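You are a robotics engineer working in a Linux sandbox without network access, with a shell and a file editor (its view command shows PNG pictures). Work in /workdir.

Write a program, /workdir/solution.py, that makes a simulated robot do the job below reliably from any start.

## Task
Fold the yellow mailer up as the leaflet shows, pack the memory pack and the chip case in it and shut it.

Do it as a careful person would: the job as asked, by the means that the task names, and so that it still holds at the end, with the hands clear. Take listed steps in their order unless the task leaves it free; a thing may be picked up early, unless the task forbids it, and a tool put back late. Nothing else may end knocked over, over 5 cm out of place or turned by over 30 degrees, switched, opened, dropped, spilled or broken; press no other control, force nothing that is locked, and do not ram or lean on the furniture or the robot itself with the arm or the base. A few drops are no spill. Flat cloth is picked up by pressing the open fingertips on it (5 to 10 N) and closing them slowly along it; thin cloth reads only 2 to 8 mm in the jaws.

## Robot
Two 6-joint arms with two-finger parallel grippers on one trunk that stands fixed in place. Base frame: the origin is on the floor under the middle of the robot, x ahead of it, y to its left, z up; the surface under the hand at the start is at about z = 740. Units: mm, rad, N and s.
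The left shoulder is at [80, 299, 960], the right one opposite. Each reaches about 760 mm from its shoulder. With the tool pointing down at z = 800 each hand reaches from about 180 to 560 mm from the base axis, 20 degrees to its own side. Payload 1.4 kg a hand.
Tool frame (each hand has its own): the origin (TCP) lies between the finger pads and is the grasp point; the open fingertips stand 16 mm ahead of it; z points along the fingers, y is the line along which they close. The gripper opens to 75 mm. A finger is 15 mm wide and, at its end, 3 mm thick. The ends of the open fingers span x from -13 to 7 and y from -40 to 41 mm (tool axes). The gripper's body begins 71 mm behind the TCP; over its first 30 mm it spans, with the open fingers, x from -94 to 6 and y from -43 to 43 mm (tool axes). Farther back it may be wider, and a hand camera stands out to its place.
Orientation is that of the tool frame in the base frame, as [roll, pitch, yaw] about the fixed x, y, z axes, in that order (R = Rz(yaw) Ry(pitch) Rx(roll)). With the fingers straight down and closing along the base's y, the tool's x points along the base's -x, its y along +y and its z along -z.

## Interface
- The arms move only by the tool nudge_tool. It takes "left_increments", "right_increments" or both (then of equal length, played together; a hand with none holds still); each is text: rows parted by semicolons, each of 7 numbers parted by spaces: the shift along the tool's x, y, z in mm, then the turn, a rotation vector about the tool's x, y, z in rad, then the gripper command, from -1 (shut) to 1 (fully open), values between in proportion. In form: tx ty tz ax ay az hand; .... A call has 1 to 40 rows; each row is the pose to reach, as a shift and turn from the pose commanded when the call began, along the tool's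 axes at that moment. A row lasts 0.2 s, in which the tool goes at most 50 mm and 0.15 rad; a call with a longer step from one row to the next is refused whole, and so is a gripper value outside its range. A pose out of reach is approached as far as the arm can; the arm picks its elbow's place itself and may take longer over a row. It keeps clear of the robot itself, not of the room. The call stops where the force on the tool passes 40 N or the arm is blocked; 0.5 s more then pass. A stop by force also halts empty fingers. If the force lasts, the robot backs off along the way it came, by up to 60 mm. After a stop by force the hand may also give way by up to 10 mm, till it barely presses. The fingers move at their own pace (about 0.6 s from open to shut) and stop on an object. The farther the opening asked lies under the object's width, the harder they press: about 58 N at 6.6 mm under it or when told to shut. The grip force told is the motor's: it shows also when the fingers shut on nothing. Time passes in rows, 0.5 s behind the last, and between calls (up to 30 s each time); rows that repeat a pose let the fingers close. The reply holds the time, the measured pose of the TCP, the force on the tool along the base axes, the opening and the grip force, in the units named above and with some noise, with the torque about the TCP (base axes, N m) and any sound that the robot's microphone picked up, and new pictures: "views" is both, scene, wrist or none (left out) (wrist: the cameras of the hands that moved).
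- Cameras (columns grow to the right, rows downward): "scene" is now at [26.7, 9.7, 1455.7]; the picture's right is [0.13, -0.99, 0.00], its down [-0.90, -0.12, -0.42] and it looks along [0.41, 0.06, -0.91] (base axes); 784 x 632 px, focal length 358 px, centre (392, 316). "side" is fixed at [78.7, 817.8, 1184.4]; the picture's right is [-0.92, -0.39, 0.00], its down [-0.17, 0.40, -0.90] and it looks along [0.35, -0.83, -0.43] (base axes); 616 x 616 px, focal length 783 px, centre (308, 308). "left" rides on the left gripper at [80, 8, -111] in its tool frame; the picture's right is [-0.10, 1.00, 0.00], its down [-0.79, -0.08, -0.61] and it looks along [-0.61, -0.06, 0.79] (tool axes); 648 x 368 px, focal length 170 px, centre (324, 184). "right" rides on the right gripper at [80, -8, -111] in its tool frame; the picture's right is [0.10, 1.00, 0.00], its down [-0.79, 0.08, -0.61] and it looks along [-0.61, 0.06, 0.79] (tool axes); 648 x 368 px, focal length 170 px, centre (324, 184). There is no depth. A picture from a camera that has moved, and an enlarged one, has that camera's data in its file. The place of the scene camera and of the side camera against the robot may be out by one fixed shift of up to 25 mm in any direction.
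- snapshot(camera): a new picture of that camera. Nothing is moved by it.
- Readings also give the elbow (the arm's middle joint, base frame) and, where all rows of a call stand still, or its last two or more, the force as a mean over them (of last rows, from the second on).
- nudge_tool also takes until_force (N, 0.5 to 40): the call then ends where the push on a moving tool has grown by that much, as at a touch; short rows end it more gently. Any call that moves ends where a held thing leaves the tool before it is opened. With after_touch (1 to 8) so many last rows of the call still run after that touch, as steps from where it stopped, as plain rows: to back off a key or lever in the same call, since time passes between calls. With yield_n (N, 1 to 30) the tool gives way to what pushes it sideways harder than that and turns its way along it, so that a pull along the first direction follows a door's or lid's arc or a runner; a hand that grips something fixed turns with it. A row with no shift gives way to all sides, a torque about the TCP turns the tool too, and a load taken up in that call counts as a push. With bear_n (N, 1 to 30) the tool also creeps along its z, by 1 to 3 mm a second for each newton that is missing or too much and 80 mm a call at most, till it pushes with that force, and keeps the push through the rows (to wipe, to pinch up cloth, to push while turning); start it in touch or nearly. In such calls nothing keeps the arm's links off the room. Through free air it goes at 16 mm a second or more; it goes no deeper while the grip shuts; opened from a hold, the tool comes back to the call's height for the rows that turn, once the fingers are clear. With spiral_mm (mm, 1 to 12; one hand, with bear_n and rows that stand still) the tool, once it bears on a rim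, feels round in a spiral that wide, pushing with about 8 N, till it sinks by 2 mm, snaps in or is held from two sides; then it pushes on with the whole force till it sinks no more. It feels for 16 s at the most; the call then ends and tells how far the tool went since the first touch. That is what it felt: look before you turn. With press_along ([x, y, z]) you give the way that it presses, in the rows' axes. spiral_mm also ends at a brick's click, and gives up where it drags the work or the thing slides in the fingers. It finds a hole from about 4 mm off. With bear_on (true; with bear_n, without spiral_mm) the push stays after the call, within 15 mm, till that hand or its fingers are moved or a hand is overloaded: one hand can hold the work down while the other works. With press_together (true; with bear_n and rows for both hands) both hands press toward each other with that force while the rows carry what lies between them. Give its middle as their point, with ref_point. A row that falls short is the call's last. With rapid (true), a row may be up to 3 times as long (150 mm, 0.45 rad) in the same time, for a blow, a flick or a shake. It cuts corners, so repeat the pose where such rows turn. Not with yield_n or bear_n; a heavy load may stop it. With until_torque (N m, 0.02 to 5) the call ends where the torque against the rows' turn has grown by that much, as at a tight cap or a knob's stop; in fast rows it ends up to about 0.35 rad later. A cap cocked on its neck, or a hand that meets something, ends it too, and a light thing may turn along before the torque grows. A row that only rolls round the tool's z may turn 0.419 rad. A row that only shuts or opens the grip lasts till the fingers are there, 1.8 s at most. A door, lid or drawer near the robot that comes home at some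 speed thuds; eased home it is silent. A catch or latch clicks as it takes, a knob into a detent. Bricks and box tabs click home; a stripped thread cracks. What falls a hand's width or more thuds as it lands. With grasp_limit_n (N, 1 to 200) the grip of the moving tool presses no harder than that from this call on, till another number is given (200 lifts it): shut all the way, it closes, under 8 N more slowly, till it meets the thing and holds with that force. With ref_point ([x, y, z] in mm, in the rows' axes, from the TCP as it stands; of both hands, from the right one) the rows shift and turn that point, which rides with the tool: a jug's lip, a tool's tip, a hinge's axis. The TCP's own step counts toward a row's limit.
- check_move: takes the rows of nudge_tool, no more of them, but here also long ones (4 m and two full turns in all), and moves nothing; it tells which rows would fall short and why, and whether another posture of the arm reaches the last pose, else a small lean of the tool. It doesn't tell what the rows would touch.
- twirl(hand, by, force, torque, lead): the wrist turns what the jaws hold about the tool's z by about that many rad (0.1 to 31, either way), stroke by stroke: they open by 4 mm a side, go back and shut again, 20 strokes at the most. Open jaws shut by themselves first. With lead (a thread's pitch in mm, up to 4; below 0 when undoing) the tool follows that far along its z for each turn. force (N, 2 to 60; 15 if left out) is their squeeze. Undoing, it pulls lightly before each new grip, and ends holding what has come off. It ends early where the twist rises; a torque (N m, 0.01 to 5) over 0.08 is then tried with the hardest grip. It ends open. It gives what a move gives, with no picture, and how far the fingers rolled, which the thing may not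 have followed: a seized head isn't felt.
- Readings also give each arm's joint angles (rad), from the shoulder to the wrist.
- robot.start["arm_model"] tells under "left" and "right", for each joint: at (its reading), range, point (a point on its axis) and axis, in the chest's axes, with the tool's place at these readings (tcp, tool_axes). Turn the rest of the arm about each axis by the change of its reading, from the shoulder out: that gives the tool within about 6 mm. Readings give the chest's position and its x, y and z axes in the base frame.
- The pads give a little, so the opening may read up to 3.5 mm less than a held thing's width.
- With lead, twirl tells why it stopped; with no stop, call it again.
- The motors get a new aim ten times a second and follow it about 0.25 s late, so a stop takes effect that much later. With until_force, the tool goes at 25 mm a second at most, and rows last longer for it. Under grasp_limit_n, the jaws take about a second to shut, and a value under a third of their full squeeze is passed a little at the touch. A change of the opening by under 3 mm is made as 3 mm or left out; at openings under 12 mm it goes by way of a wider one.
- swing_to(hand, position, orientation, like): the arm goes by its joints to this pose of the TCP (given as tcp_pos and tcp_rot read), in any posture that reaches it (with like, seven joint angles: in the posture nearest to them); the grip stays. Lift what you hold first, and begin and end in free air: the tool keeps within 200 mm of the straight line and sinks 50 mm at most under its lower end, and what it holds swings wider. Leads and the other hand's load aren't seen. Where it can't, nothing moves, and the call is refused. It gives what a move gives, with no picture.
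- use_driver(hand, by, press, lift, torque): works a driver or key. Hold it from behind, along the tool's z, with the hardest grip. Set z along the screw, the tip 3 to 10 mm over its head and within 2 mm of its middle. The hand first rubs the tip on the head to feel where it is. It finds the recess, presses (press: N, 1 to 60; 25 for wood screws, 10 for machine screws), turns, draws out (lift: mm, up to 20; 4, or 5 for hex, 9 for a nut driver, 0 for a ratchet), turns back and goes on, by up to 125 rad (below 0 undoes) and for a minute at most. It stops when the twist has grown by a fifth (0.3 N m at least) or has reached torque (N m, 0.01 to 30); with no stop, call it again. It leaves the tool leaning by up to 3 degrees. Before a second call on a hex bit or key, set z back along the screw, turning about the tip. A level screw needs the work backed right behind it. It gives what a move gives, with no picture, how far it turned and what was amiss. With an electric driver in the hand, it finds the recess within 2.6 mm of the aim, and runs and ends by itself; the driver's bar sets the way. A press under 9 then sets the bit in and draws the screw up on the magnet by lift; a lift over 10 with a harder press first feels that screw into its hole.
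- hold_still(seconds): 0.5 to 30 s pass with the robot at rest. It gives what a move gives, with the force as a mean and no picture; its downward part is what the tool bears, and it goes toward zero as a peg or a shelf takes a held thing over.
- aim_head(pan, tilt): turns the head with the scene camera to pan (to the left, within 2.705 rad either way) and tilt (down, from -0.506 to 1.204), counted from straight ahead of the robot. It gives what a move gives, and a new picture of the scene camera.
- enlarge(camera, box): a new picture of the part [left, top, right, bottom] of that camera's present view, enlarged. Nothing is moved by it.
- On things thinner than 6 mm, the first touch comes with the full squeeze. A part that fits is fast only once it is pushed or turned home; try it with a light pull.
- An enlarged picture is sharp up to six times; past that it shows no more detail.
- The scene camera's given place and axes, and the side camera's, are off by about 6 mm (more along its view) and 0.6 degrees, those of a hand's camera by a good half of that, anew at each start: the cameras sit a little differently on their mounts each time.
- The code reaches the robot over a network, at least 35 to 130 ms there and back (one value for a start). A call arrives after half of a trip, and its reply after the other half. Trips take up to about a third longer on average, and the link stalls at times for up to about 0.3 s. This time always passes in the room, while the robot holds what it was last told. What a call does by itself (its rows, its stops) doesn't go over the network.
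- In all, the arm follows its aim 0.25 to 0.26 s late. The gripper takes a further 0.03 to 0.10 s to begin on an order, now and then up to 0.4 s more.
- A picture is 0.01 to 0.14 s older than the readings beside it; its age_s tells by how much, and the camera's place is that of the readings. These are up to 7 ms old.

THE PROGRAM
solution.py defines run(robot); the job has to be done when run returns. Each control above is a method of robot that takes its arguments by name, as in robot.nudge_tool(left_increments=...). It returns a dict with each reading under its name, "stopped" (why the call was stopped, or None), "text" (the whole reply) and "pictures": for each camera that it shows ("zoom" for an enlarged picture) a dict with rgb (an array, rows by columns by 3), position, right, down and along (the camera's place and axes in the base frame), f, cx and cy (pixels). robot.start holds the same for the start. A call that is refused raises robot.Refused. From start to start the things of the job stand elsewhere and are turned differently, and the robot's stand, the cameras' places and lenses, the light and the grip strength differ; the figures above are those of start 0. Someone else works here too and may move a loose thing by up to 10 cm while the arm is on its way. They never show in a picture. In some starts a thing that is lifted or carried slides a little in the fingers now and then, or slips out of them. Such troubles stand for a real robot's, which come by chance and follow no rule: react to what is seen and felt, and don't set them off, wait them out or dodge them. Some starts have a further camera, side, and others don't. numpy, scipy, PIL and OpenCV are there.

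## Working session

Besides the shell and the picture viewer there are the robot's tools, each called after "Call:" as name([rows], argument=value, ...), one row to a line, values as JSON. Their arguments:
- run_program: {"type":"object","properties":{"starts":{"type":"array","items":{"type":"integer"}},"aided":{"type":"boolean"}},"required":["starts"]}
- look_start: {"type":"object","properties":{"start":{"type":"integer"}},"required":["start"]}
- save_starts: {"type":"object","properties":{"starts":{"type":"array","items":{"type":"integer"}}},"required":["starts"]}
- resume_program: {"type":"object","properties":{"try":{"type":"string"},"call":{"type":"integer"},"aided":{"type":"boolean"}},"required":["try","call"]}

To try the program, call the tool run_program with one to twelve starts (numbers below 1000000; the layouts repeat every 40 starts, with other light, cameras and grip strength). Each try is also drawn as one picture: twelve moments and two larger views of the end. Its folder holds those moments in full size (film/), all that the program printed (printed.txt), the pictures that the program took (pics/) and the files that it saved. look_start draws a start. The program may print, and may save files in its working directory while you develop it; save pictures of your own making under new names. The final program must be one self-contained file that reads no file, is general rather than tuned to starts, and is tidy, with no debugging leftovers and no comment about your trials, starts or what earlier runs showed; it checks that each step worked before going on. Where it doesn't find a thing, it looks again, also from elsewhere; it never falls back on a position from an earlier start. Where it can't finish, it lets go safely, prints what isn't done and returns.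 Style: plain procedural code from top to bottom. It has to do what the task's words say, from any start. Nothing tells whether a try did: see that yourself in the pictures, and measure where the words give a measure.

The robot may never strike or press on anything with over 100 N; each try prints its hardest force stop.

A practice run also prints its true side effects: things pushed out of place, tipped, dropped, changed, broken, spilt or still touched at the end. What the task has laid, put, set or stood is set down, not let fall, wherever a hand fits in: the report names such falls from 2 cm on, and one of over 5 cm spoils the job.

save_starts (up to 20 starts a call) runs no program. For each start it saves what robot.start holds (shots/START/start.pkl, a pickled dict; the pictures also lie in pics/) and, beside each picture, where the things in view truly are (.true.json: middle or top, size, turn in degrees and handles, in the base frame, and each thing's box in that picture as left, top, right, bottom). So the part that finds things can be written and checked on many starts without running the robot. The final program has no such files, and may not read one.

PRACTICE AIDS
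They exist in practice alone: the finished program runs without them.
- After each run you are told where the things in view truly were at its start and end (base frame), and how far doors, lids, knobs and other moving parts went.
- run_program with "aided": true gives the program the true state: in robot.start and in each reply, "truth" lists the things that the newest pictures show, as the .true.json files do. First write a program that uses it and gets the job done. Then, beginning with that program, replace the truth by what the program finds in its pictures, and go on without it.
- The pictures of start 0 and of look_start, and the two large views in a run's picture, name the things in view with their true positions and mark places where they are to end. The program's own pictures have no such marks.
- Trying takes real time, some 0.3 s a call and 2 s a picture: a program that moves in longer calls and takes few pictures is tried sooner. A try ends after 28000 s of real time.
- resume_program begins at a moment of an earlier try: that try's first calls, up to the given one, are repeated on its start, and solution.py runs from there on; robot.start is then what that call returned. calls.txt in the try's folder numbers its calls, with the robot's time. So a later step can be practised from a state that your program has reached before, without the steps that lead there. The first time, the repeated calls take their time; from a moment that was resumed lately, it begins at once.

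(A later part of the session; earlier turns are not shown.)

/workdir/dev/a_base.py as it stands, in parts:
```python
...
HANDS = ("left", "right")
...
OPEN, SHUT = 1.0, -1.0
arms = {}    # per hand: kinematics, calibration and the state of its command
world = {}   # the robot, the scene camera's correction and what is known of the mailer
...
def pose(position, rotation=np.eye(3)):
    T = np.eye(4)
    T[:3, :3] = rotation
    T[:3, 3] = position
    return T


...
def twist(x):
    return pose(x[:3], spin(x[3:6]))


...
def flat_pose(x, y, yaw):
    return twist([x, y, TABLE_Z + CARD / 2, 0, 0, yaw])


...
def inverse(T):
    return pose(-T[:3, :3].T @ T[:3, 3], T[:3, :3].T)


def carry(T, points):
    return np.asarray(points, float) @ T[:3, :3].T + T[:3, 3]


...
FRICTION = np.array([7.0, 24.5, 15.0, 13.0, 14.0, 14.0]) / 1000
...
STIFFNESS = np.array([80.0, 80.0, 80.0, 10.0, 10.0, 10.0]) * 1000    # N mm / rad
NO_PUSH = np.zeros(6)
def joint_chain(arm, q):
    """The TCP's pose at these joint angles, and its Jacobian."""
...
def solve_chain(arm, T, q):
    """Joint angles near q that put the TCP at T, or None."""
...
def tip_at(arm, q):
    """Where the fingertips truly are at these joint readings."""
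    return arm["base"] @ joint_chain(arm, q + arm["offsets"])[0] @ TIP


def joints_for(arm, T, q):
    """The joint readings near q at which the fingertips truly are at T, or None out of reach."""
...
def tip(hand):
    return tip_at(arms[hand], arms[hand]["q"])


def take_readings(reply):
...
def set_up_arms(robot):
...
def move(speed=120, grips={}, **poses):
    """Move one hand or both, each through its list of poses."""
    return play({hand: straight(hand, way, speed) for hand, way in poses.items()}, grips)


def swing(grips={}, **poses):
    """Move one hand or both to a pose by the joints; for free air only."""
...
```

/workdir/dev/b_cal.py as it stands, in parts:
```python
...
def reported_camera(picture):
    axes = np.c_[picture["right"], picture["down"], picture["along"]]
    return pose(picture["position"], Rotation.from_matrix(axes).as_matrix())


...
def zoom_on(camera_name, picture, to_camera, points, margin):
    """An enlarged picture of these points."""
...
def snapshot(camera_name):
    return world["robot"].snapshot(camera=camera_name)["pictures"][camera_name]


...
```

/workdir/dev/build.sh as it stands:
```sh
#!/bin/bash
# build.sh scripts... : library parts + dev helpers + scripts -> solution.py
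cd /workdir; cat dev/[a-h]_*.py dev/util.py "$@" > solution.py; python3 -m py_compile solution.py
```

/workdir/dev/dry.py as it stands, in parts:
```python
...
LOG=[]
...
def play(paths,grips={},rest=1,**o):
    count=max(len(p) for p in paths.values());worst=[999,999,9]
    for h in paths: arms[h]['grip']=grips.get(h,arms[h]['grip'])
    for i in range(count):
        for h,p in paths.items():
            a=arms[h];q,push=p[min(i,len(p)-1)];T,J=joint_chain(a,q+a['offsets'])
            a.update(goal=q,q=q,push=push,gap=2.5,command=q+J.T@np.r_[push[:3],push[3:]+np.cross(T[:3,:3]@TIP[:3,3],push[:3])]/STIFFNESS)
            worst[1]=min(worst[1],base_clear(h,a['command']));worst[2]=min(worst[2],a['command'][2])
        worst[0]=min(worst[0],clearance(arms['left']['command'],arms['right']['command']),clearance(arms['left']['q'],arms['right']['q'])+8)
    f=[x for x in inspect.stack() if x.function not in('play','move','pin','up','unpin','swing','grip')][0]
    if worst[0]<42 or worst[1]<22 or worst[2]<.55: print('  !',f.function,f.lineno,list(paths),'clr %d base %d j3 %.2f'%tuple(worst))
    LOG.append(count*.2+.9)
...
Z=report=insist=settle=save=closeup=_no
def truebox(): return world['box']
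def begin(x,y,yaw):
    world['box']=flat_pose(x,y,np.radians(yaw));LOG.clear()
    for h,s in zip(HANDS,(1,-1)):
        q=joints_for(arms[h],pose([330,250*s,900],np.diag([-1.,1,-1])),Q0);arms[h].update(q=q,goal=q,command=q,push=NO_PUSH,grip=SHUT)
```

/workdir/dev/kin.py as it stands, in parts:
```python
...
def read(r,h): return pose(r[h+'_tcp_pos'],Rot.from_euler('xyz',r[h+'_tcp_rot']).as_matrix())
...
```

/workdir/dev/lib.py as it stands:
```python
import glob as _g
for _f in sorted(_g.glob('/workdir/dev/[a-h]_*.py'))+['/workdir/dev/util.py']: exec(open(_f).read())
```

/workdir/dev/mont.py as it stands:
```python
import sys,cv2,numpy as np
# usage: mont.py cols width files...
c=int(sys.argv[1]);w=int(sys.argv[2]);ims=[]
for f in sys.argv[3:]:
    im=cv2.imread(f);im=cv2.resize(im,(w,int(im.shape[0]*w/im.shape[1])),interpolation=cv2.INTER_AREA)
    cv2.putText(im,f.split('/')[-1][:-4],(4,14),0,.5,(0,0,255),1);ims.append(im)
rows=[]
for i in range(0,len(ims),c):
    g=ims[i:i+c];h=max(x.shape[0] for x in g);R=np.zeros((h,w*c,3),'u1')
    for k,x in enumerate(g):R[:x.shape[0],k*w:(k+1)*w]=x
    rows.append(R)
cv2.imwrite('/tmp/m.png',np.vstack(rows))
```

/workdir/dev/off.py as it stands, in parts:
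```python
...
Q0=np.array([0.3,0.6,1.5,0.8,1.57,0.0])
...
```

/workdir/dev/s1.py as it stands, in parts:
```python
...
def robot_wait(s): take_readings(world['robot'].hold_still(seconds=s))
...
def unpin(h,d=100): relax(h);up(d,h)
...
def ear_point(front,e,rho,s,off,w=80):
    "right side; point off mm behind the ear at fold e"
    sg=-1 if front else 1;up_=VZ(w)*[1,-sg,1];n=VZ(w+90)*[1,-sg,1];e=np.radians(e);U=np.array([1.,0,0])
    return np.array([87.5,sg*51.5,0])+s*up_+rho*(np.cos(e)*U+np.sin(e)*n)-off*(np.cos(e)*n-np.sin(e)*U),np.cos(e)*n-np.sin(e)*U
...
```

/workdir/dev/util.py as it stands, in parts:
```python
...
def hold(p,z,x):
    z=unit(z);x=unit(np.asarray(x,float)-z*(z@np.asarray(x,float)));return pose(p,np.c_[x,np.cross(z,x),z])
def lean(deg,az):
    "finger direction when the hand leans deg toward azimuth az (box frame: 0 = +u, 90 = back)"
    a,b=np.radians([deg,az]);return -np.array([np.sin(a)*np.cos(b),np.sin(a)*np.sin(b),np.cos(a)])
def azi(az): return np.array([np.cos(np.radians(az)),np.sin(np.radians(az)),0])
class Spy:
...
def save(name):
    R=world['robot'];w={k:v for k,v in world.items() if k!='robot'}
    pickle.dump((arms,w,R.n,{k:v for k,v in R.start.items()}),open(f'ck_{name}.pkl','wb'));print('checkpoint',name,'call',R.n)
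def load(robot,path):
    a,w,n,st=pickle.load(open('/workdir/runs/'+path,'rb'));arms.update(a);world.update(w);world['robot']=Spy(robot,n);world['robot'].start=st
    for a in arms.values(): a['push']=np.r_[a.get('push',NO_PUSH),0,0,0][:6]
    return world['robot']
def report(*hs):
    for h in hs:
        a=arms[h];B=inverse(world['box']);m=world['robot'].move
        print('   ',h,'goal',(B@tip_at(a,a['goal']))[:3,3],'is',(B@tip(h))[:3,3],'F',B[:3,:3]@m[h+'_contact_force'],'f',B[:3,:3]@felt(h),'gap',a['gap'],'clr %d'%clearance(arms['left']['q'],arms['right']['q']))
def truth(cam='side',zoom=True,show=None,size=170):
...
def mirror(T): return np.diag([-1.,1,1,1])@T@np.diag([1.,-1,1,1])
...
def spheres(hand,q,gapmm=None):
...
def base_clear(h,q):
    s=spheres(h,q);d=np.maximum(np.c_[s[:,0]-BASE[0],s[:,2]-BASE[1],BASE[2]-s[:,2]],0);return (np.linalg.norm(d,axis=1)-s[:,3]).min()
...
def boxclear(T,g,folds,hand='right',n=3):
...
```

View /tmp/m.png

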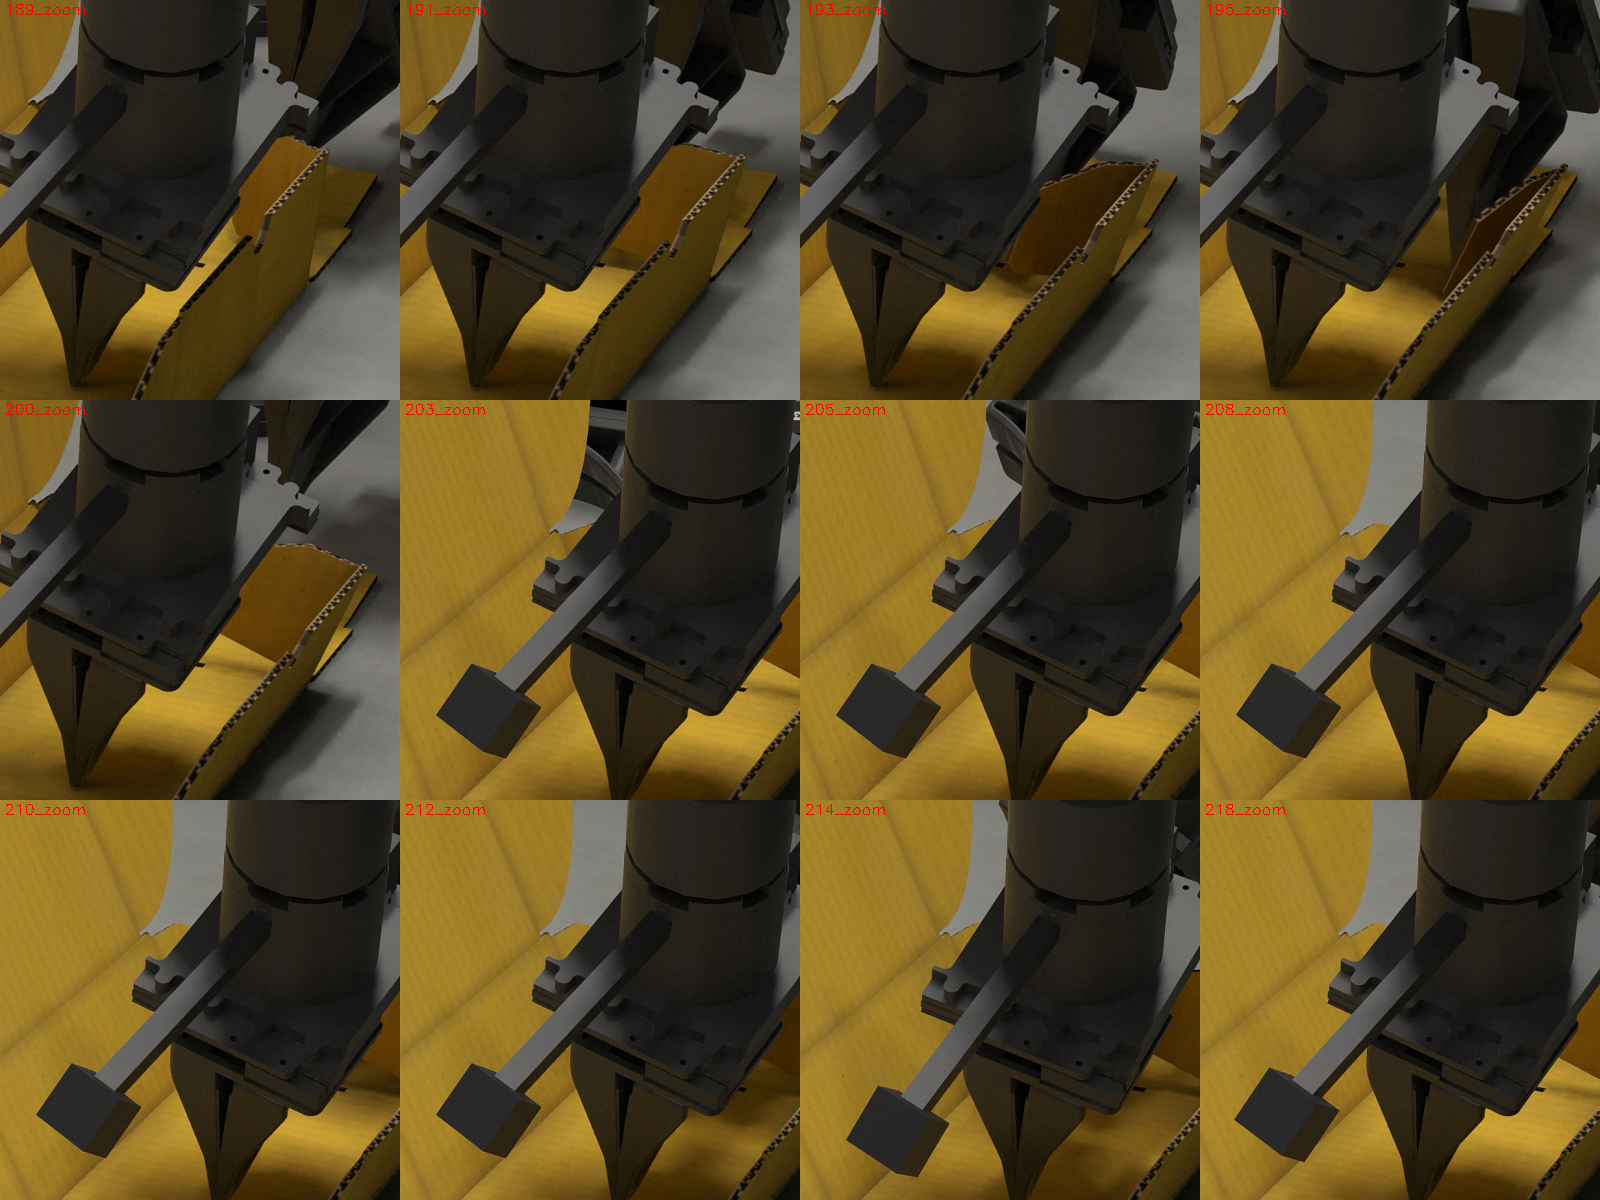

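```bash
cd /workdir
cat > dev/s2.py <<'E'
OTHER=dict(left='right',right='left');SIDE=dict(left=-1,right=1)
def at(hand,p,ln=0,az=0,cam=-90,push=(0,0,0),pad=0):
    "pose and push, given as for the right hand and mirrored for the left; pad: offset along tool y of the point that is placed"
    T=hold(p,lean(ln,az),azi(cam))@pose([0,-pad,0]);f=np.array(push,float)
    if hand=='left': T=mirror(T);f=f*[-1,1,1]
    T=world['box']@T;f=world['box'][:3,:3]@f
    return T,np.r_[f,np.cross(T[:3,1]*pad*SIDE[hand],f)]
def off(hand,step,*d): return pose(world['box'][:3,:3]@(np.array(d,float)*[SIDE[hand],1,1]))@step[0]
def go(hand,way,speed=120,g=None): return move(speed,{} if g is None else {hand:g},**{hand:way})
def pin_flap(hand,N=16,z=70):
    P=at(hand,[138,-18,1.4],28,0,-90,(0,0,-N))
    go(hand,[off(hand,P,0,0,z),off(hand,P,0,0,8)],g=SHUT);go(hand,[P[0],P],30)
def ZS(p=(0,0,50),s=150):
    R=world['robot'];R.truth={};pic=world['scene'];zoom_on('scene',pic,inverse(reported_camera(pic)),carry(world['box'],np.array(p)+s*np.vstack([np.eye(3),-np.eye(3)])),0)
    sh=lambda n:''.join(w[0] for w in n.split()) if n!='lid' else n
    print('  S%d'%R.n,' '.join('%s=%g'%(sh(n),t['now']) for n,t in sorted(R.truth.items()) if 'now' in t and abs(t['now'])>.2))
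def front_ear(h):
    def E(e,f=0,o=6):
        p,d=ear_point(True,e,34,18,o,76);az=np.interp(e,[0,60,120,160],[-28,-12,0,0]);return at(h,p,46,az,az*.5,f*d)
    go(h,[off(h,E(0,o=20),20,0,70),E(0,o=20)],g=SHUT)
    go(h,[E(e,1.1) for e in(0,15,30,45,60,75,90,105,120,135,150,160)],60);report(h);Z()
    robot_wait(3)
    go(h,[E(e) for e in(140,120,100,85)]+[off(h,E(85),50,0,20)],80);Z()
def back_ear(h):
    def B(e,f=0,o=6):
        p,d=ear_point(False,e,34,22,o,74);return at(h,p,55,np.interp(e,[30,100],[0,-20]),-95,f*d)
    def C(e,f=0,o=6):
        p,d=ear_point(False,e,34,22,o,74);return at(h,p,np.interp(e,[110,160],[46,38]),np.interp(e,[110,160],[-32,-50]),-18,f*d)
    go(h,[off(h,B(0,o=20),45,-60,20),off(h,B(0,o=20),45,0,10),B(0,o=20)])
    for es in((0,15,30,45),(60,75,90,105)):
        go(h,[B(e,1.1) for e in es],60);report(h);Z()
    go(h,[B(80),B(50),off(h,B(50),45,-10,10),off(h,C(45,o=12),45,-10,10),C(45,o=12)]);Z()
    for es in((60,75,90),(105,120,135),(150,160)):
        go(h,[C(e,1) for e in es],60);report(h);Z()
    robot_wait(3)
    go(h,[C(e) for e in(140,120,100,85)]+[off(h,C(85),50,0,20)],80);Z()
E
cat > dev/x2.py <<'E'
def run(robot):
    robot=load(robot,'050_start3/ck_d.pkl')
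    pin_flap('right');unpin('left',75);pin_flap('left');unpin('right',60);world['box']=truebox()
    front_ear('right');back_ear('right');save('e')
    pin_flap('right',z=25);unpin('left',60);world['box']=truebox()
    front_ear('left');back_ear('left');world['box']=truebox();save('f')
E
cat > /tmp/t.py <<'E'
exec(open('/workdir/dev/off.py').read())
for f in('s1','s2','dry'): exec(compile(open('/workdir/dev/%s.py'%f).read(),f,'exec'))
ZS=Z
for x,y,yaw in((391,11,-84),(380,-10,-93)):
    print(x,y,yaw);begin(x,y,yaw);pin_flap('right');pin_flap('left');unpin('right',60);front_ear('right');back_ear('right');pin_flap('right',z=25);unpin('left',60);front_ear('left');back_ear('left');print(sum(LOG))
E
sed -i "s/'unpin','swing','grip'/'unpin','swing','grip','go'/" dev/dry.py; python3 /tmp/t.py; dev/build.sh dev/s1.py dev/s2.py dev/x2.py; grep -n checkpoint runs/050_start3/printed.txt
```

```text
391 11 -84
77.4
380 -10 -93
77.4
2:checkpoint flat call 85
22:checkpoint a call 117
28:checkpoint b call 129
37:checkpoint d call 149
47:checkpoint e call 162
60:checkpoint f call 179
```

Call:
resume_program(try="050_start3", call=149, aided=true)

```text
start 3: the program crashed; ended at 326 s after 36 calls; force stops 1, the hardest at 40 N; side effects: mailer right side is still touched; picture: runs/051_start3/film.png
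truly, at the start (base frame, mm): yellow mailer middle [456.0, -36.0, 741.0], turned -83.0 degrees; memory pack middle [476.0, 263.0, 748.0], turned 97.0 degrees; yellow mailer inside top [460.0, -35.0, 743.0], turned -83.0 degrees; chip case middle [499.0, -374.0, 748.0], turned 36.0 degrees; yellow mailer left inner wall middle [434.0, 148.0, 741.0], turned to -0.0 degrees (shut 90.0, open 0.0); yellow mailer right inner wall middle [479.0, -220.0, 741.0], turned to -0.0 degrees (shut 90.0, open 0.0)
truly, at the end (base frame, mm): yellow mailer middle [389.0, 10.0, 742.0], turned -84.0 degrees; memory pack middle [472.0, 275.0, 748.0], turned 95.0 degrees; yellow mailer inside top [393.0, 11.0, 743.0], turned -84.0 degrees; chip case middle [499.0, -374.0, 748.0], turned 36.0 degrees; yellow mailer right wall top middle [405.0, -142.0, 742.0], turned to 0.8 degrees (shut 90.0, open 0.0); yellow mailer right outer wall middle [401.0, -109.0, 741.0], turned to -0.0 degrees (shut 90.0, open 0.0); yellow mailer left front ear middle [317.0, 114.0, 768.0], turned to -0.5 degrees (shut 90.0, open 0.0); yellow mailer right inner wall middle [408.0, -174.0, 742.0], turned to -0.1 degrees (shut 90.0, open 0.0); yellow mailer right front ear middle [358.0, -81.0, 776.0], turned to 89.7 degrees (shut 90.0, open 0.0); yellow mailer right back ear middle [442.0, -71.0, 777.0], turned to 91.5 degrees (shut 90.0, open 0.0); yellow mailer left outer wall middle [377.0, 130.0, 741.0], turned to -0.0 degrees (shut 90.0, open 0.0); yellow mailer left wall top middle [373.0, 163.0, 742.0], turned to 1.1 degrees (shut 90.0, open 0.0); yellow mailer left inner wall middle [370.0, 195.0, 742.0], turned to -0.0 degrees (shut 90.0, open 0.0); yellow mailer front wall middle [328.0, 4.0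, 769.0], turned to 70.0 degrees (shut 90.0, open 0.0); yellow mailer right lid wing middle [494.0, -79.0, 842.0], turned to 17.7 degrees (shut 90.0, open 0.0); yellow mailer left back ear middle [442.0, 126.0, 766.0], turned to -1.1 degrees (shut 90.0, open 0.0)
truly, parts that move: yellow mailer left inner wall turns from 90 (shut) to 0 (open) degrees: -0 at the start, -0 to -0 on the way, -0 at the end; yellow mailer right inner wall turns from 90 (shut) to 0 (open) degrees: -0 at the start, -0.1 to -0 on the way, -0.1 at the end; yellow mailer right outer wall turns from 90 (shut) to 0 (open) degrees: -0 at the start, -0.4 to 1.6 on the way, -0 at the end; yellow mailer right wall top turns from 90 (shut) to 0 (open) degrees: 1.2 at the start, 0.5 to 1.2 on the way, 0.8 at the end; yellow mailer left outer wall turns from 90 (shut) to 0 (open) degrees: 0 at the start, -0.1 to 2.7 on the way, -0 at the end; yellow mailer left front ear turns from 90 (shut) to 0 (open) degrees: 0.2 at the start, -0.6 to 0.2 on the way, -0.5 at the end; yellow mailer left wall top turns from 90 (shut) to 0 (open) degrees: 0.6 at the start, 0.5 to 2.3 on the way, 1.1 at the end; yellow mailer right back ear turns from 90 (shut) to 0 (open) degrees: 0.2 at the start, -1.2 to 159.6 on the way, 91.5 at the end
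clr 256
  Z166 bw=75.9 lbe=-1.2 lfe=-0.5 low=2 lwt=1.1 rbe=41.1 rfe=89.7 rlw=17.8 rwt=0.8
    right goal [84.5 24.5 30.6] is [82.2 21.3 30.4] F [ 1.4  5.8 -4.2] f [-0.7  0.8  0. ] gap 0.0 clr 222
  Z168 bw=74.2 lbe=-1.1 lfe=-0.5 lwt=1.1 rbe=102.8 rfe=89.7 rlw=17.8 rwt=0.8
  Z170 bw=67 lbe=-1.1 lfe=-0.5 lwt=1.1 rbe=56.4 rfe=89.7 rlw=17.8 rwt=0.8
    right goal [93.5 24.9 30.5] is [92.  23.  30.4] F [ 1.3  6.3 -3. ] f [-1.4  1.1 -1.7] gap 0.0 clr 210
  Z172 bw=66.3 lbe=-1.1 lfe=-0.5 lwt=1.1 rbe=93.4 rfe=89.7 rlw=17.8 rwt=0.8
    right goal [67.7 30.4 28.9] is [65.7 32.1 29.3] F [ 3.5 -6.5  1.8] f [-0.1 -0.1 -0.1] gap 0.0 clr 169
  Z174 bw=66 lbe=-1.1 lfe=-0.5 lwt=1.1 lid=0.9 rbe=137.5 rfe=89.7 rlw=17.8 rwt=0.8
    right goal [57.6 41.  25.9] is [52.8 44.2 28.9] F [ 4.2 -6.4  2.6] f [ 0.6  0.  -0.1] gap 0.0 clr 145
  Z176 bw=62.7 lbe=-1.1 lfe=-0.5 lwt=1.1 lid=0.9 rbe=159.6 rfe=89.7 rlw=17.8 rwt=0.8
  Z179 lbe=-1.1 lfe=-0.5 lwt=1.1 rbe=91.5 rfe=89.7 rlw=17.7 rwt=0.8
checkpoint e call 179
  box [389.   10.3 741.4] -84.3 tilt 0 moved [ 1.1 -1.8] -0.9 res 0.3
   call 185 ['stops so far: 1, the hardest at 40 N', 'stopped in row 25 (left hand): the force on the tool passed its limit at 40 N (the readings are from after the stop); the commanded pose is now the measured one']
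Traceback (most recent call last):
  File "solution.py", line 716, in run
    front_ear('left');back_ear('left');world['box']=truebox();save('f')
    ~~~~~~~~~^^^^^^^^
  File "solution.py", line 694, in front_ear
    go(h,[off(h,E(0,o=20),20,0,70),E(0,o=20)],g=SHUT)
    ~~^^^^^^^^^^^^^^^^^^^^^^^^^^^^^^^^^^^^^^^^^^^^^^^
  File "solution.py", line 683, in go
    def go(hand,way,speed=120,g=None): return move(speed,{} if g is None else {hand:g},**{hand:way})
                                              ~~~~^^^^^^^^^^^^^^^^^^^^^^^^^^^^^^^^^^^^^^^^^^^^^^^^^^
  File "solution.py", line 229, in move
    return play({hand: straight(hand, way, speed) for hand, way in poses.items()}, grips)
  File "solution.py", line 204, in play
    raise Trouble("the arm was stopped: %s" % reply["stopped"])
<run_path>.Trouble: the arm was stopped: stopped in row 25 (left hand): the force on the tool passed its limit at 40 N (the readings are from after the stop); the commanded pose is now the measured one
```

```bash
cd /workdir; ls runs/051_start3/film; tail -5 runs/051_start3/calls.txt | cut -c1-400; python3 dev/mont.py 3 520 $(ls runs/051_start3/film/* | tail -4) runs/051_start3/pics/*_side.png
```

```text
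00_123s.png
01_138s.png
02_146s.png
03_163s.png
04_184s.png
05_204s.png
06_217s.png
07_247s.png
08_269s.png
09_300s.png
10_316s.png
11_326s.png
181 318.4 s nudge_tool
182 319.9 s nudge_tool
183 320.0 s snapshot
184 320.1 s snapshot
185 325.9 s nudge_tool
```

View /tmp/m.png

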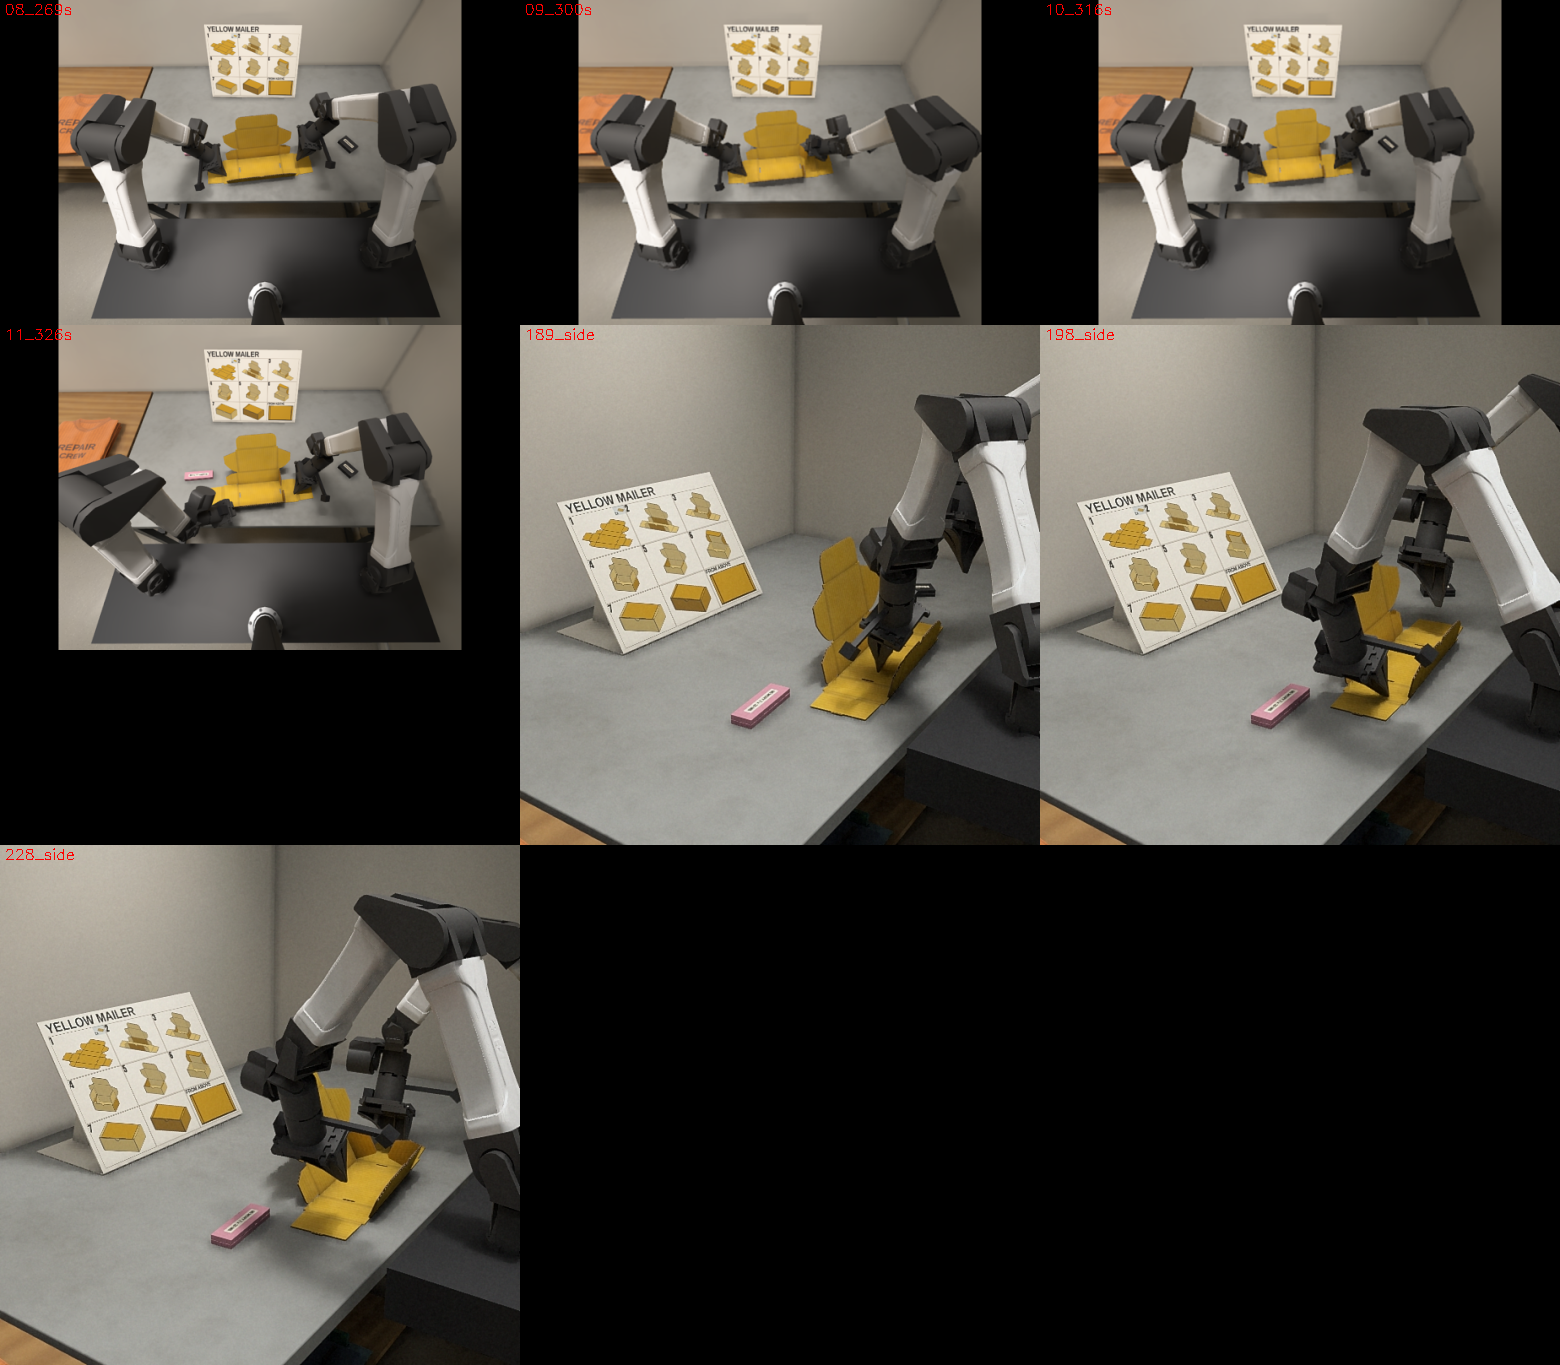

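```bash
cd /workdir; cat > dev/x2.py <<'E'
def run(robot):
    st=robot.start;print(st['text'])
    robot=load(robot,'051_start3/ck_e.pkl');take_readings(st);world['box']=truebox()
    print((inverse(world['box'])@tip('left')),base_clear('left',arms['left']['q']))
    print(boxclear(tip('left'),0,dict(front=70,back=62),'left',4))
    s=spheres('left',arms['left']['q']);print(s[-20:])
    robot.snapshot(camera='left')
E
dev/build.sh dev/s1.py dev/s2.py dev/x2.py
```

```text
(no output)
```

Call:
resume_program(try="051_start3", call=185, aided=true)

```text
start 3: the program ran to its end; ended at 326 s after 3 calls; force stops 1, the hardest at 40 N; side effects: mailer right side is still touched; picture: runs/052_start3/film.png
truly, at the start (base frame, mm): yellow mailer middle [456.0, -36.0, 741.0], turned -83.0 degrees; memory pack middle [476.0, 263.0, 748.0], turned 97.0 degrees; yellow mailer inside top [460.0, -35.0, 743.0], turned -83.0 degrees; chip case middle [499.0, -374.0, 748.0], turned 36.0 degrees; yellow mailer left inner wall middle [434.0, 148.0, 741.0], turned to -0.0 degrees (shut 90.0, open 0.0); yellow mailer right inner wall middle [479.0, -220.0, 741.0], turned to -0.0 degrees (shut 90.0, open 0.0)
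truly, at the end (base frame, mm): yellow mailer middle [389.0, 10.0, 742.0], turned -84.0 degrees; memory pack middle [472.0, 275.0, 748.0], turned 95.0 degrees; yellow mailer inside top [393.0, 11.0, 743.0], turned -84.0 degrees; chip case middle [499.0, -374.0, 748.0], turned 36.0 degrees; yellow mailer right wall top middle [405.0, -142.0, 742.0], turned to 0.8 degrees (shut 90.0, open 0.0); yellow mailer right outer wall middle [401.0, -109.0, 741.0], turned to -0.0 degrees (shut 90.0, open 0.0); yellow mailer left front ear middle [317.0, 114.0, 768.0], turned to -0.5 degrees (shut 90.0, open 0.0); yellow mailer right inner wall middle [408.0, -174.0, 742.0], turned to -0.1 degrees (shut 90.0, open 0.0); yellow mailer right front ear middle [358.0, -81.0, 776.0], turned to 89.7 degrees (shut 90.0, open 0.0); yellow mailer right back ear middle [442.0, -71.0, 777.0], turned to 91.5 degrees (shut 90.0, open 0.0); yellow mailer left outer wall middle [377.0, 130.0, 741.0], turned to -0.0 degrees (shut 90.0, open 0.0); yellow mailer left wall top middle [373.0, 163.0, 742.0], turned to 1.1 degrees (shut 90.0, open 0.0); yellow mailer left inner wall middle [370.0, 195.0, 742.0], turned to -0.0 degrees (shut 90.0, open 0.0); yellow mailer front wall middle [328.0, 4.0, 769.0], turned to 70.0 degrees (shut 90.0, open 0.0); yellow mailer right lid wing middle [494.0, -79.0, 842.0], turned to 17.7 degrees (shut 90.0, open 0.0); yellow mailer left back ear middle [442.0, 126.0, 766.0], turned to -1.1 degrees (shut 90.0, open 0.0)
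truly, parts that move: yellow mailer left inner wall turns from 90 (shut) to 0 (open) degrees: -0 at the start, -0 to -0 on the way, -0 at the end; yellow mailer right inner wall turns from 90 (shut) to 0 (open) degrees: -0 at the start, -0.1 to -0 on the way, -0.1 at the end; yellow mailer front wall turns from 90 (shut) to 0 (open) degrees: 78.7 at the start, 70 to 78.7 on the way, 70 at the end; yellow mailer left outer wall turns from 90 (shut) to 0 (open) degrees: 0.1 at the start, -0.1 to 2.1 on the way, -0 at the end; yellow mailer left front ear turns from 90 (shut) to 0 (open) degrees: -0.6 at the start, -0.6 to -0.5 on the way, -0.5 at the end; yellow mailer back wall turns from 90 (shut) to 0 (open) degrees: 75.8 at the start, 62.7 to 75.9 on the way, 62.7 at the end; yellow mailer left back ear turns from 90 (shut) to 0 (open) degrees: -1.2 at the start, -1.2 to -1.1 on the way, -1.1 at the end; yellow mailer left wall top turns from 90 (shut) to 0 (open) degrees: 1.2 at the start, 1.1 to 1.2 on the way, 1.1 at the end
clock: 325.9
left_tcp_pos: [288.4, 141.9, 749.6]
left_tcp_rot: [2.972, 0.716, 1.806]
left_contact_force: [-0.4, -0.9, -1.5]
left_moment: [0.04, -0.1, 0.02]
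left_finger_gap: 0.0
left_finger_force: 0.0
left_joint angles: [0.464, 0.344, 0.0, 2.826, -0.661, 1.175, -0.675]
left_elbow: [157.8, 251.0, 1209.1]
right_tcp_pos: [388.0, -134.9, 757.1]
right_tcp_rot: [2.654, -0.063, -3.072]
right_contact_force: [0.1, -1.1, 2.9]
right_moment: [-0.06, -0.14, 0.01]
right_finger_gap: 0.0
right_finger_force: 39.7
right_joint angles: [0.232, 0.796, 0.0, 1.752, 0.569, 1.08, 0.183]
right_elbow: [262.9, -252.0, 1144.8]
left joints allow a turn about the tool's z of: [1.222, -0.698]
chest position: [-0.2, -0.1, 960.1]
chest axes: [[1.0, 0.0, 0.0001], [0.0, 1.0, 0.0], [-0.0001, 0.0, 1.0]]
head pan, tilt: [-0.002, 1.1]
stops so far: 1, the hardest at 40 N
stopped in row 25 (left hand): the force on the tool passed its limit at 40 N (the readings are from after the stop); the commanded pose is now the measured one
  box [389.1  10.3 741.4] -84.2 tilt 0 moved [ 1.2 -1.8] -0.9 res 0.4
[[  -0.8   -0.2    0.6 -127.1]
 [  -0.     0.9    0.3  -83.6]
 [  -0.7    0.2   -0.7    6.5]
 [   0.     0.     0.     1. ]] 67.72905766736363
table:4@1 lfe:16@26 lo:27@1 front:34@36
[[ 253.9  189.   877.8   30. ]
 [ 268.9  144.2  886.1   14. ]
 [ 242.2  280.9  782.5   18. ]
 [ 252.4  220.   845.8    7. ]
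 [ 248.8  234.7  832.7    7. ]
 [ 245.3  249.4  819.6    7. ]
 [ 241.8  264.1  806.5    7. ]
 [ 283.5  187.8  934.7   33. ]
 [ 292.8  183.1  942.4   28. ]
 [ 243.8  207.7  902.1   32. ]
 [ 253.3  190.   879.8   30. ]
 [ 204.7  227.3  961.8   38. ]
 [ 224.2  217.5  932.    33. ]
 [ 197.6  230.8 1004.1   36. ]
 [ 190.9  234.2 1044.    36. ]
 [ 184.3  237.5 1083.9   36. ]
 [ 177.6  240.8 1123.8   36. ]
 [ 171.   244.2 1163.7   36. ]
 [ 164.3  247.5 1203.6   36. ]
 [ 157.6  250.9 1243.6   36. ]]
```

```bash
cd /workdir; cat > /tmp/t.py <<'E'
exec(open('/workdir/dev/off.py').read())
import itertools
def ghost(h,q):
    T,J=joint_chain(arms[h],q);M=np.linalg.inv(J.T)[:3]*(STIFFNESS*FRICTION)
    return max(np.linalg.norm(M@np.array(s)) for s in itertools.product((1,-1),repeat=6))
print(ghost('left',np.array([0.464, 0.344, 2.826, -0.661, 1.175, -0.675])),ghost('right',np.array([0.232, 0.796, 1.752, 0.569, 1.08, 0.183])))
for j3 in(.4,.6,1,1.5,2,2.3,2.5,2.6,2.7,2.8,2.9): print(j3,ghost('left',np.array([0.464, 0.344, j3, -0.661, 1.175, -0.675])))
print(arms['left']['range'])
E
python3 /tmp/t.py; grep -B3 -A3 -i stopped runs/049_start3/printed.txt | cut -c1-250 | head -20
```

```text
16.957575573528917 13.772007520047914
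0.4 108.19859767886823
0.6 48.42008779747029
1 23.617780925949983
1.5 15.307764713957326
2 12.488318455006986
2.3 12.278440172761576
2.5 13.026092510150233
2.6 13.746419535102982
2.7 14.819476207262163
2.8 16.420268333182356
2.9 18.873625560673506
[[-2.6  3. ]
 [-1.5  2.1]
 [ 0.   3.1]
 [-1.5  1.5]
 [ 0.   3.1]
 [-2.1  2.1]]
  Z155 bw=27 fw=70.3 lbe=-0.8 lfe=-0.3 lwt=1 rfe=159.8 rwt=0.6
  Z159 bw=27 fw=70.3 lbe=-0.8 lfe=-0.3 lwt=1 rfe=92.7 rwt=0.6
checkpoint e call 159
   call 160 ['stops so far: 1, the hardest at 40 N', 'stopped in row 28 (left hand): the force on the tool passed its limit at 40 N (the readings are from after the stop); the commanded pose is now the measured one']
Traceback (most recent call last):
--
  File "solution.py", line 229, in move
    return play({hand: straight(hand, way, speed) for hand, way in poses.items()}, grips)
  File "solution.py", line 204, in play
    raise Trouble("the arm was stopped: %s" % reply["stopped"])
<run_path>.Trouble: the arm was stopped: stopped in row 28 (left hand): the force on the tool passed its limit at 40 N (the readings are from after the stop); the commanded pose is now the measured one
```

```bash
cd /workdir; cat > /tmp/t.py <<'E'
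exec(open('/workdir/dev/off.py').read())
for f in('s1','s2'): exec(compile(open('/workdir/dev/%s.py'%f).read(),f,'exec'))
class RR:
    start={};Refused=Exception
    def nudge_tool(s,**k):
        rows=np.array([[float(x) for x in r.split()] for r in k['left_increments'].split(';')]);print(len(rows))
        T0=joint_chain(arms['left'],arms['left']['command'])[0];q=arms['left']['command']
        for i,r in enumerate(rows):
            q=solve_chain(arms['left'],T0@twist(r[:6]),q);print(i+1,(inverse(world['box'])@tip_at(arms['left'],q))[:3,3],np.round(q*100))
        return dict(stopped=None,text='')
load(RR(),'051_start3/ck_e.pkl');world['box']=flat_pose(389,10.3,np.radians(-84.3))
a=arms['left'];a['goal']=a['command']=a['q']=joints_for(a,at('left',[138,-18,61],28,0,-90)[0],Q0);a['push']=NO_PUSH
h='left'
def E(e,f=0,o=6):
    p,d=ear_point(True,e,34,18,o,76);az=np.interp(e,[0,60,120,160],[-28,-12,0,0]);return at(h,p,46,az,az*.5,f*d)
go(h,[off(h,E(0,o=20),20,0,70),E(0,o=20)],g=SHUT)
E
python3 /tmp/t.py
```

```text
25
1 [-138.   -19.9   64.5] [ 17.  46. 203.  53. 107.  29.]
2 [-138.1  -21.6   68. ] [ 19.  41. 207.  49. 108.  23.]
3 [-138.3  -24.4   69.1] [ 20.  37. 211.  46. 110.  18.]
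4 [-138.5  -27.2   70.3] [ 22.  34. 215.  42. 111.  13.]
5 [-138.6  -30.1   71.4] [ 23.  31. 219.  39. 111.   8.]
6 [-138.8  -32.8   72.5] [ 24.  27. 223.  35. 112.   3.]
7 [-139.   -35.7   73.6] [ 26.  24. 227.  31. 113.  -2.]
8 [-139.2  -38.5   74.8] [ 27.  20. 231.  27. 114.  -7.]
9 [-139.3  -41.4   75.8] [ 28.  17. 235.  24. 114. -13.]
10 [-139.5  -44.2   77. ] [ 29.  14. 239.  20. 115. -18.]
11 [-139.7  -47.1   78.1] [ 31.  11. 243.  16. 115. -23.]
12 [-139.8  -49.9   79.2] [ 32.   7. 248.  12. 115. -29.]
13 [-140.   -52.8   80.3] [ 33.   4. 252.   8. 115. -34.]
14 [-140.2  -55.6   81.5] [ 34.   1. 256.   5. 115. -40.]
15 [-138.3  -60.    83. ] [ 35.  -2. 260.   1. 114. -46.]
16 [-136.4  -64.4   84.7] [ 36.  -5. 264.  -3. 112. -52.]
17 [-136.6  -67.3   85.7] [ 36.  -8. 268.  -7. 112. -57.]
18 [-136.8  -70.2   86.8] [ 37. -10. 272. -10. 111. -63.]
19 [-137.   -73.1   87.8] [ 38. -13. 276. -14. 110. -70.]
20 [-137.2  -76.1   89. ] [ 38. -15. 279. -17. 109. -76.]
21 [-139.7  -80.7   57.1] [ 40.   0. 282. -31. 113. -71.]
22 [-135.   -81.1   39.9] [ 42.  12. 283. -45. 115. -70.]
23 [-130.4  -81.5   22.8] [ 44.  24. 284. -58. 116. -68.]
24 [-118.1  -70.3   11.4] [ 46.  37. 280. -71. 118. -66.]
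25 [-118.1  -70.3   11.4] [ 46.  37. 280. -71. 118. -66.]
   call 180 ['']
```

```bash
cd /workdir; cat > dev/x2.py <<'E'
def run(robot):
    robot=load(robot,'051_start3/ck_e.pkl')
    pin_flap('right',z=25);unpin('left',60);world['box']=truebox();h='left'
    def E(e,f=0,o=6):
        p,d=ear_point(True,e,34,18,o,76);az=np.interp(e,[0,60,120,160],[-28,-12,0,0]);return at(h,p,46,az,az*.5,f*d)
    go(h,[off(h,E(0,o=20),20,0,95),off(h,E(0,o=20),0,0,25)],g=SHUT);report(h);print(arms[h]['q'])
    for z in (15,8,4,0,-3,-6): go(h,[off(h,E(0,o=20),0,0,z)],30);report(h);Z([-125,-80,10],45)
E
dev/build.sh dev/s1.py dev/s2.py dev/x2.py
```

```text
(no output)
```

Call:
resume_program(try="051_start3", call=179, aided=true)

```text
start 3: the program ran to its end; ended at 332 s after 18 calls; force stops 0; side effects: mailer right side is still touched; picture: runs/053_start3/film.png
truly, at the start (base frame, mm): yellow mailer middle [456.0, -36.0, 741.0], turned -83.0 degrees; memory pack middle [476.0, 263.0, 748.0], turned 97.0 degrees; yellow mailer inside top [460.0, -35.0, 743.0], turned -83.0 degrees; chip case middle [499.0, -374.0, 748.0], turned 36.0 degrees; yellow mailer left inner wall middle [434.0, 148.0, 741.0], turned to -0.0 degrees (shut 90.0, open 0.0); yellow mailer right inner wall middle [479.0, -220.0, 741.0], turned to -0.0 degrees (shut 90.0, open 0.0)
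truly, at the end (base frame, mm): yellow mailer middle [389.0, 10.0, 742.0], turned -84.0 degrees; memory pack middle [472.0, 275.0, 748.0], turned 95.0 degrees; yellow mailer inside top [393.0, 11.0, 743.0], turned -84.0 degrees; chip case middle [499.0, -374.0, 748.0], turned 36.0 degrees; yellow mailer right wall top middle [405.0, -142.0, 741.0], turned to 0.8 degrees (shut 90.0, open 0.0); yellow mailer right outer wall middle [401.0, -109.0, 741.0], turned to -0.1 degrees (shut 90.0, open 0.0); yellow mailer left front ear middle [317.0, 114.0, 768.0], turned to -0.5 degrees (shut 90.0, open 0.0); yellow mailer right inner wall middle [408.0, -174.0, 742.0], turned to -0.1 degrees (shut 90.0, open 0.0); yellow mailer right front ear middle [358.0, -81.0, 776.0], turned to 89.7 degrees (shut 90.0, open 0.0); yellow mailer right back ear middle [442.0, -71.0, 777.0], turned to 91.5 degrees (shut 90.0, open 0.0); yellow mailer left outer wall middle [377.0, 130.0, 742.0], turned to -0.0 degrees (shut 90.0, open 0.0); yellow mailer left wall top middle [373.0, 163.0, 742.0], turned to 1.1 degrees (shut 90.0, open 0.0); yellow mailer left inner wall middle [370.0, 195.0, 742.0], turned to -0.0 degrees (shut 90.0, open 0.0); yellow mailer front wall middle [328.0, 4.0, 769.0], turned to 70.0 degrees (shut 90.0, open 0.0); yellow mailer right lid wing middle [494.0, -79.0, 842.0], turned to 17.7 degrees (shut 90.0, open 0.0); yellow mailer left back ear middle [442.0, 126.0, 766.0], turned to -1.1 degrees (shut 90.0, open 0.0)
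truly, parts that move: yellow mailer left inner wall turns from 90 (shut) to 0 (open) degrees: -0 at the start, -0 to -0 on the way, -0 at the end; yellow mailer right inner wall turns from 90 (shut) to 0 (open) degrees: -0 at the start, -0.1 to -0 on the way, -0.1 at the end; yellow mailer front wall turns from 90 (shut) to 0 (open) degrees: 78.7 at the start, 70 to 78.7 on the way, 70 at the end; yellow mailer left outer wall turns from 90 (shut) to 0 (open) degrees: 0.1 at the start, -0.1 to 2.1 on the way, -0 at the end; yellow mailer left front ear turns from 90 (shut) to 0 (open) degrees: -0.6 at the start, -0.6 to -0.5 on the way, -0.5 at the end; yellow mailer back wall turns from 90 (shut) to 0 (open) degrees: 75.8 at the start, 62.7 to 75.9 on the way, 62.7 at the end; yellow mailer left back ear turns from 90 (shut) to 0 (open) degrees: -1.2 at the start, -1.2 to -1.1 on the way, -1.1 at the end; yellow mailer left wall top turns from 90 (shut) to 0 (open) degrees: 1.2 at the start, 1.1 to 1.2 on the way, 1.1 at the end
  box [389.   10.3 741.4] -84.3 tilt 0 moved [ 1.1 -1.8] -0.9 res 0.3
    left goal [-121.5  -75.3   37.6] is [-124.4  -81.2   31.6] F [-0.6  2.   2.5] f [-0.6 -0.1  1.9] gap 0.0 clr 252
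[ 0.5  0.2  2.8 -0.5  1.2 -0.7]
    left goal [-121.5  -75.3   27.6] is [-123.5  -78.8   23.4] F [0.3 2.7 2.9] f [-1.2 -0.8  3.2] gap 0.0 clr 250
  Z187 fw=70 lbe=-1.1 lfe=-0.5 lwt=1.1 rbe=91.5 rfe=89.7 rlw=17.7 rwt=0.8
    left goal [-121.5  -75.3   20.6] is [-124.1  -79.7   16.4] F [-0.2  2.3  4.6] f [-0.5 -0.1  1.9] gap 0.0 clr 250
  Z189 fw=70 lbe=-1.1 lfe=-0.5 lwt=1.1 rbe=91.5 rfe=89.7 rlw=17.7 rwt=0.8
    left goal [-121.5  -75.3   16.6] is [-124.9  -80.2   11.1] F [0.5 1.2 5.2] f [-0.2 -0.   0.8] gap 0.0 clr 251
  Z191 fw=70 lbe=-1.1 lfe=-0.5 lwt=1.1 rbe=91.5 rfe=89.7 rlw=17.7 rwt=0.8
    left goal [-121.5  -75.3   12.6] is [-124.7  -80.1    7.9] F [-0.5  1.4  3.3] f [-0.1  0.2  0.9] gap 0.0 clr 251
  Z193 fw=70 lbe=-1.1 lfe=-0.5 lwt=1.1 rbe=91.5 rfe=89.7 rlw=17.7 rwt=0.8
    left goal [-121.5  -75.3    9.6] is [-124.7  -80.4    4.8] F [-0.3  1.6  4.1] f [-0.1  0.1  0.9] gap 0.0 clr 251
  Z195 fw=70 lbe=-1.1 lfe=-0.5 lwt=1.1 rbe=91.5 rfe=89.7 rlw=17.7 rwt=0.8
    left goal [-121.5  -75.3    6.6] is [-125.1  -81.     2.3] F [-2.9 -0.6  9.7] f [0.3 0.5 0.5] gap 0.0 clr 251
  Z197 fw=70 lbe=-1.1 lfe=-0.5 lwt=1.1 rbe=91.5 rfe=89.7 rlw=17.7 rwt=0.8
```

```bash
cd /workdir; cat > dev/x4.py <<'E'
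def run(robot):
    robot=Spy(robot);set_up_arms(robot);rng=np.random.default_rng(1);world['box']=flat_pose(385,0,-np.pi/2);D=[]
    swing(left=pose([300,300,930],np.diag([-1.,1,-1])),right=pose([300,-300,930],np.diag([-1.,1,-1])))
    n=0
    while n<44:
        T=at('right',[rng.uniform(130,330),rng.uniform(-110,130),rng.uniform(110,200)],rng.uniform(0,50),rng.uniform(-90,40),rng.uniform(-140,0))[0]
        Ts=dict(right=T,left=world['box']@mirror(inverse(world['box'])@T))
        q={h:joints_for(arms[h],Ts[h],np.array([0.3,0.6,1.5,0.8,1.57,0.0])) for h in HANDS}
        if any(x is None or x[2]<.7 or x[2]>2.85 for x in q.values()): continue
        n+=1;sp=rng.choice([.01,.025,.05]);d=rng.choice([-1,1],6)*rng.uniform(.05,.08,6);P={}
        for h in HANDS:
            q0=q[h]-d;c=int(np.max(np.abs(q0-arms[h]['goal']))/.11)+2
            P[h]=(c,q0)
        c=max(p[0] for p in P.values());k=int(.065/sp)+1
        try: play({h:[(x,NO_PUSH) for x in np.r_[np.linspace(arms[h]['goal'],P[h][1],c+1)[1:],[P[h][1]],np.linspace(P[h][1],q[h],k+1)[1:]]] for h in HANDS})
        except Trouble as e: print(e);continue
        for h in HANDS: D.append((h,arms[h]['command'].copy(),arms[h]['q'].copy(),d,k,np.array(robot.last[h+'_contact_force'])))
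    pickle.dump((D,arms),open('fr.pkl','wb'))
E
dev/build.sh dev/s1.py dev/s2.py dev/x4.py
```

```text
(no output)
```

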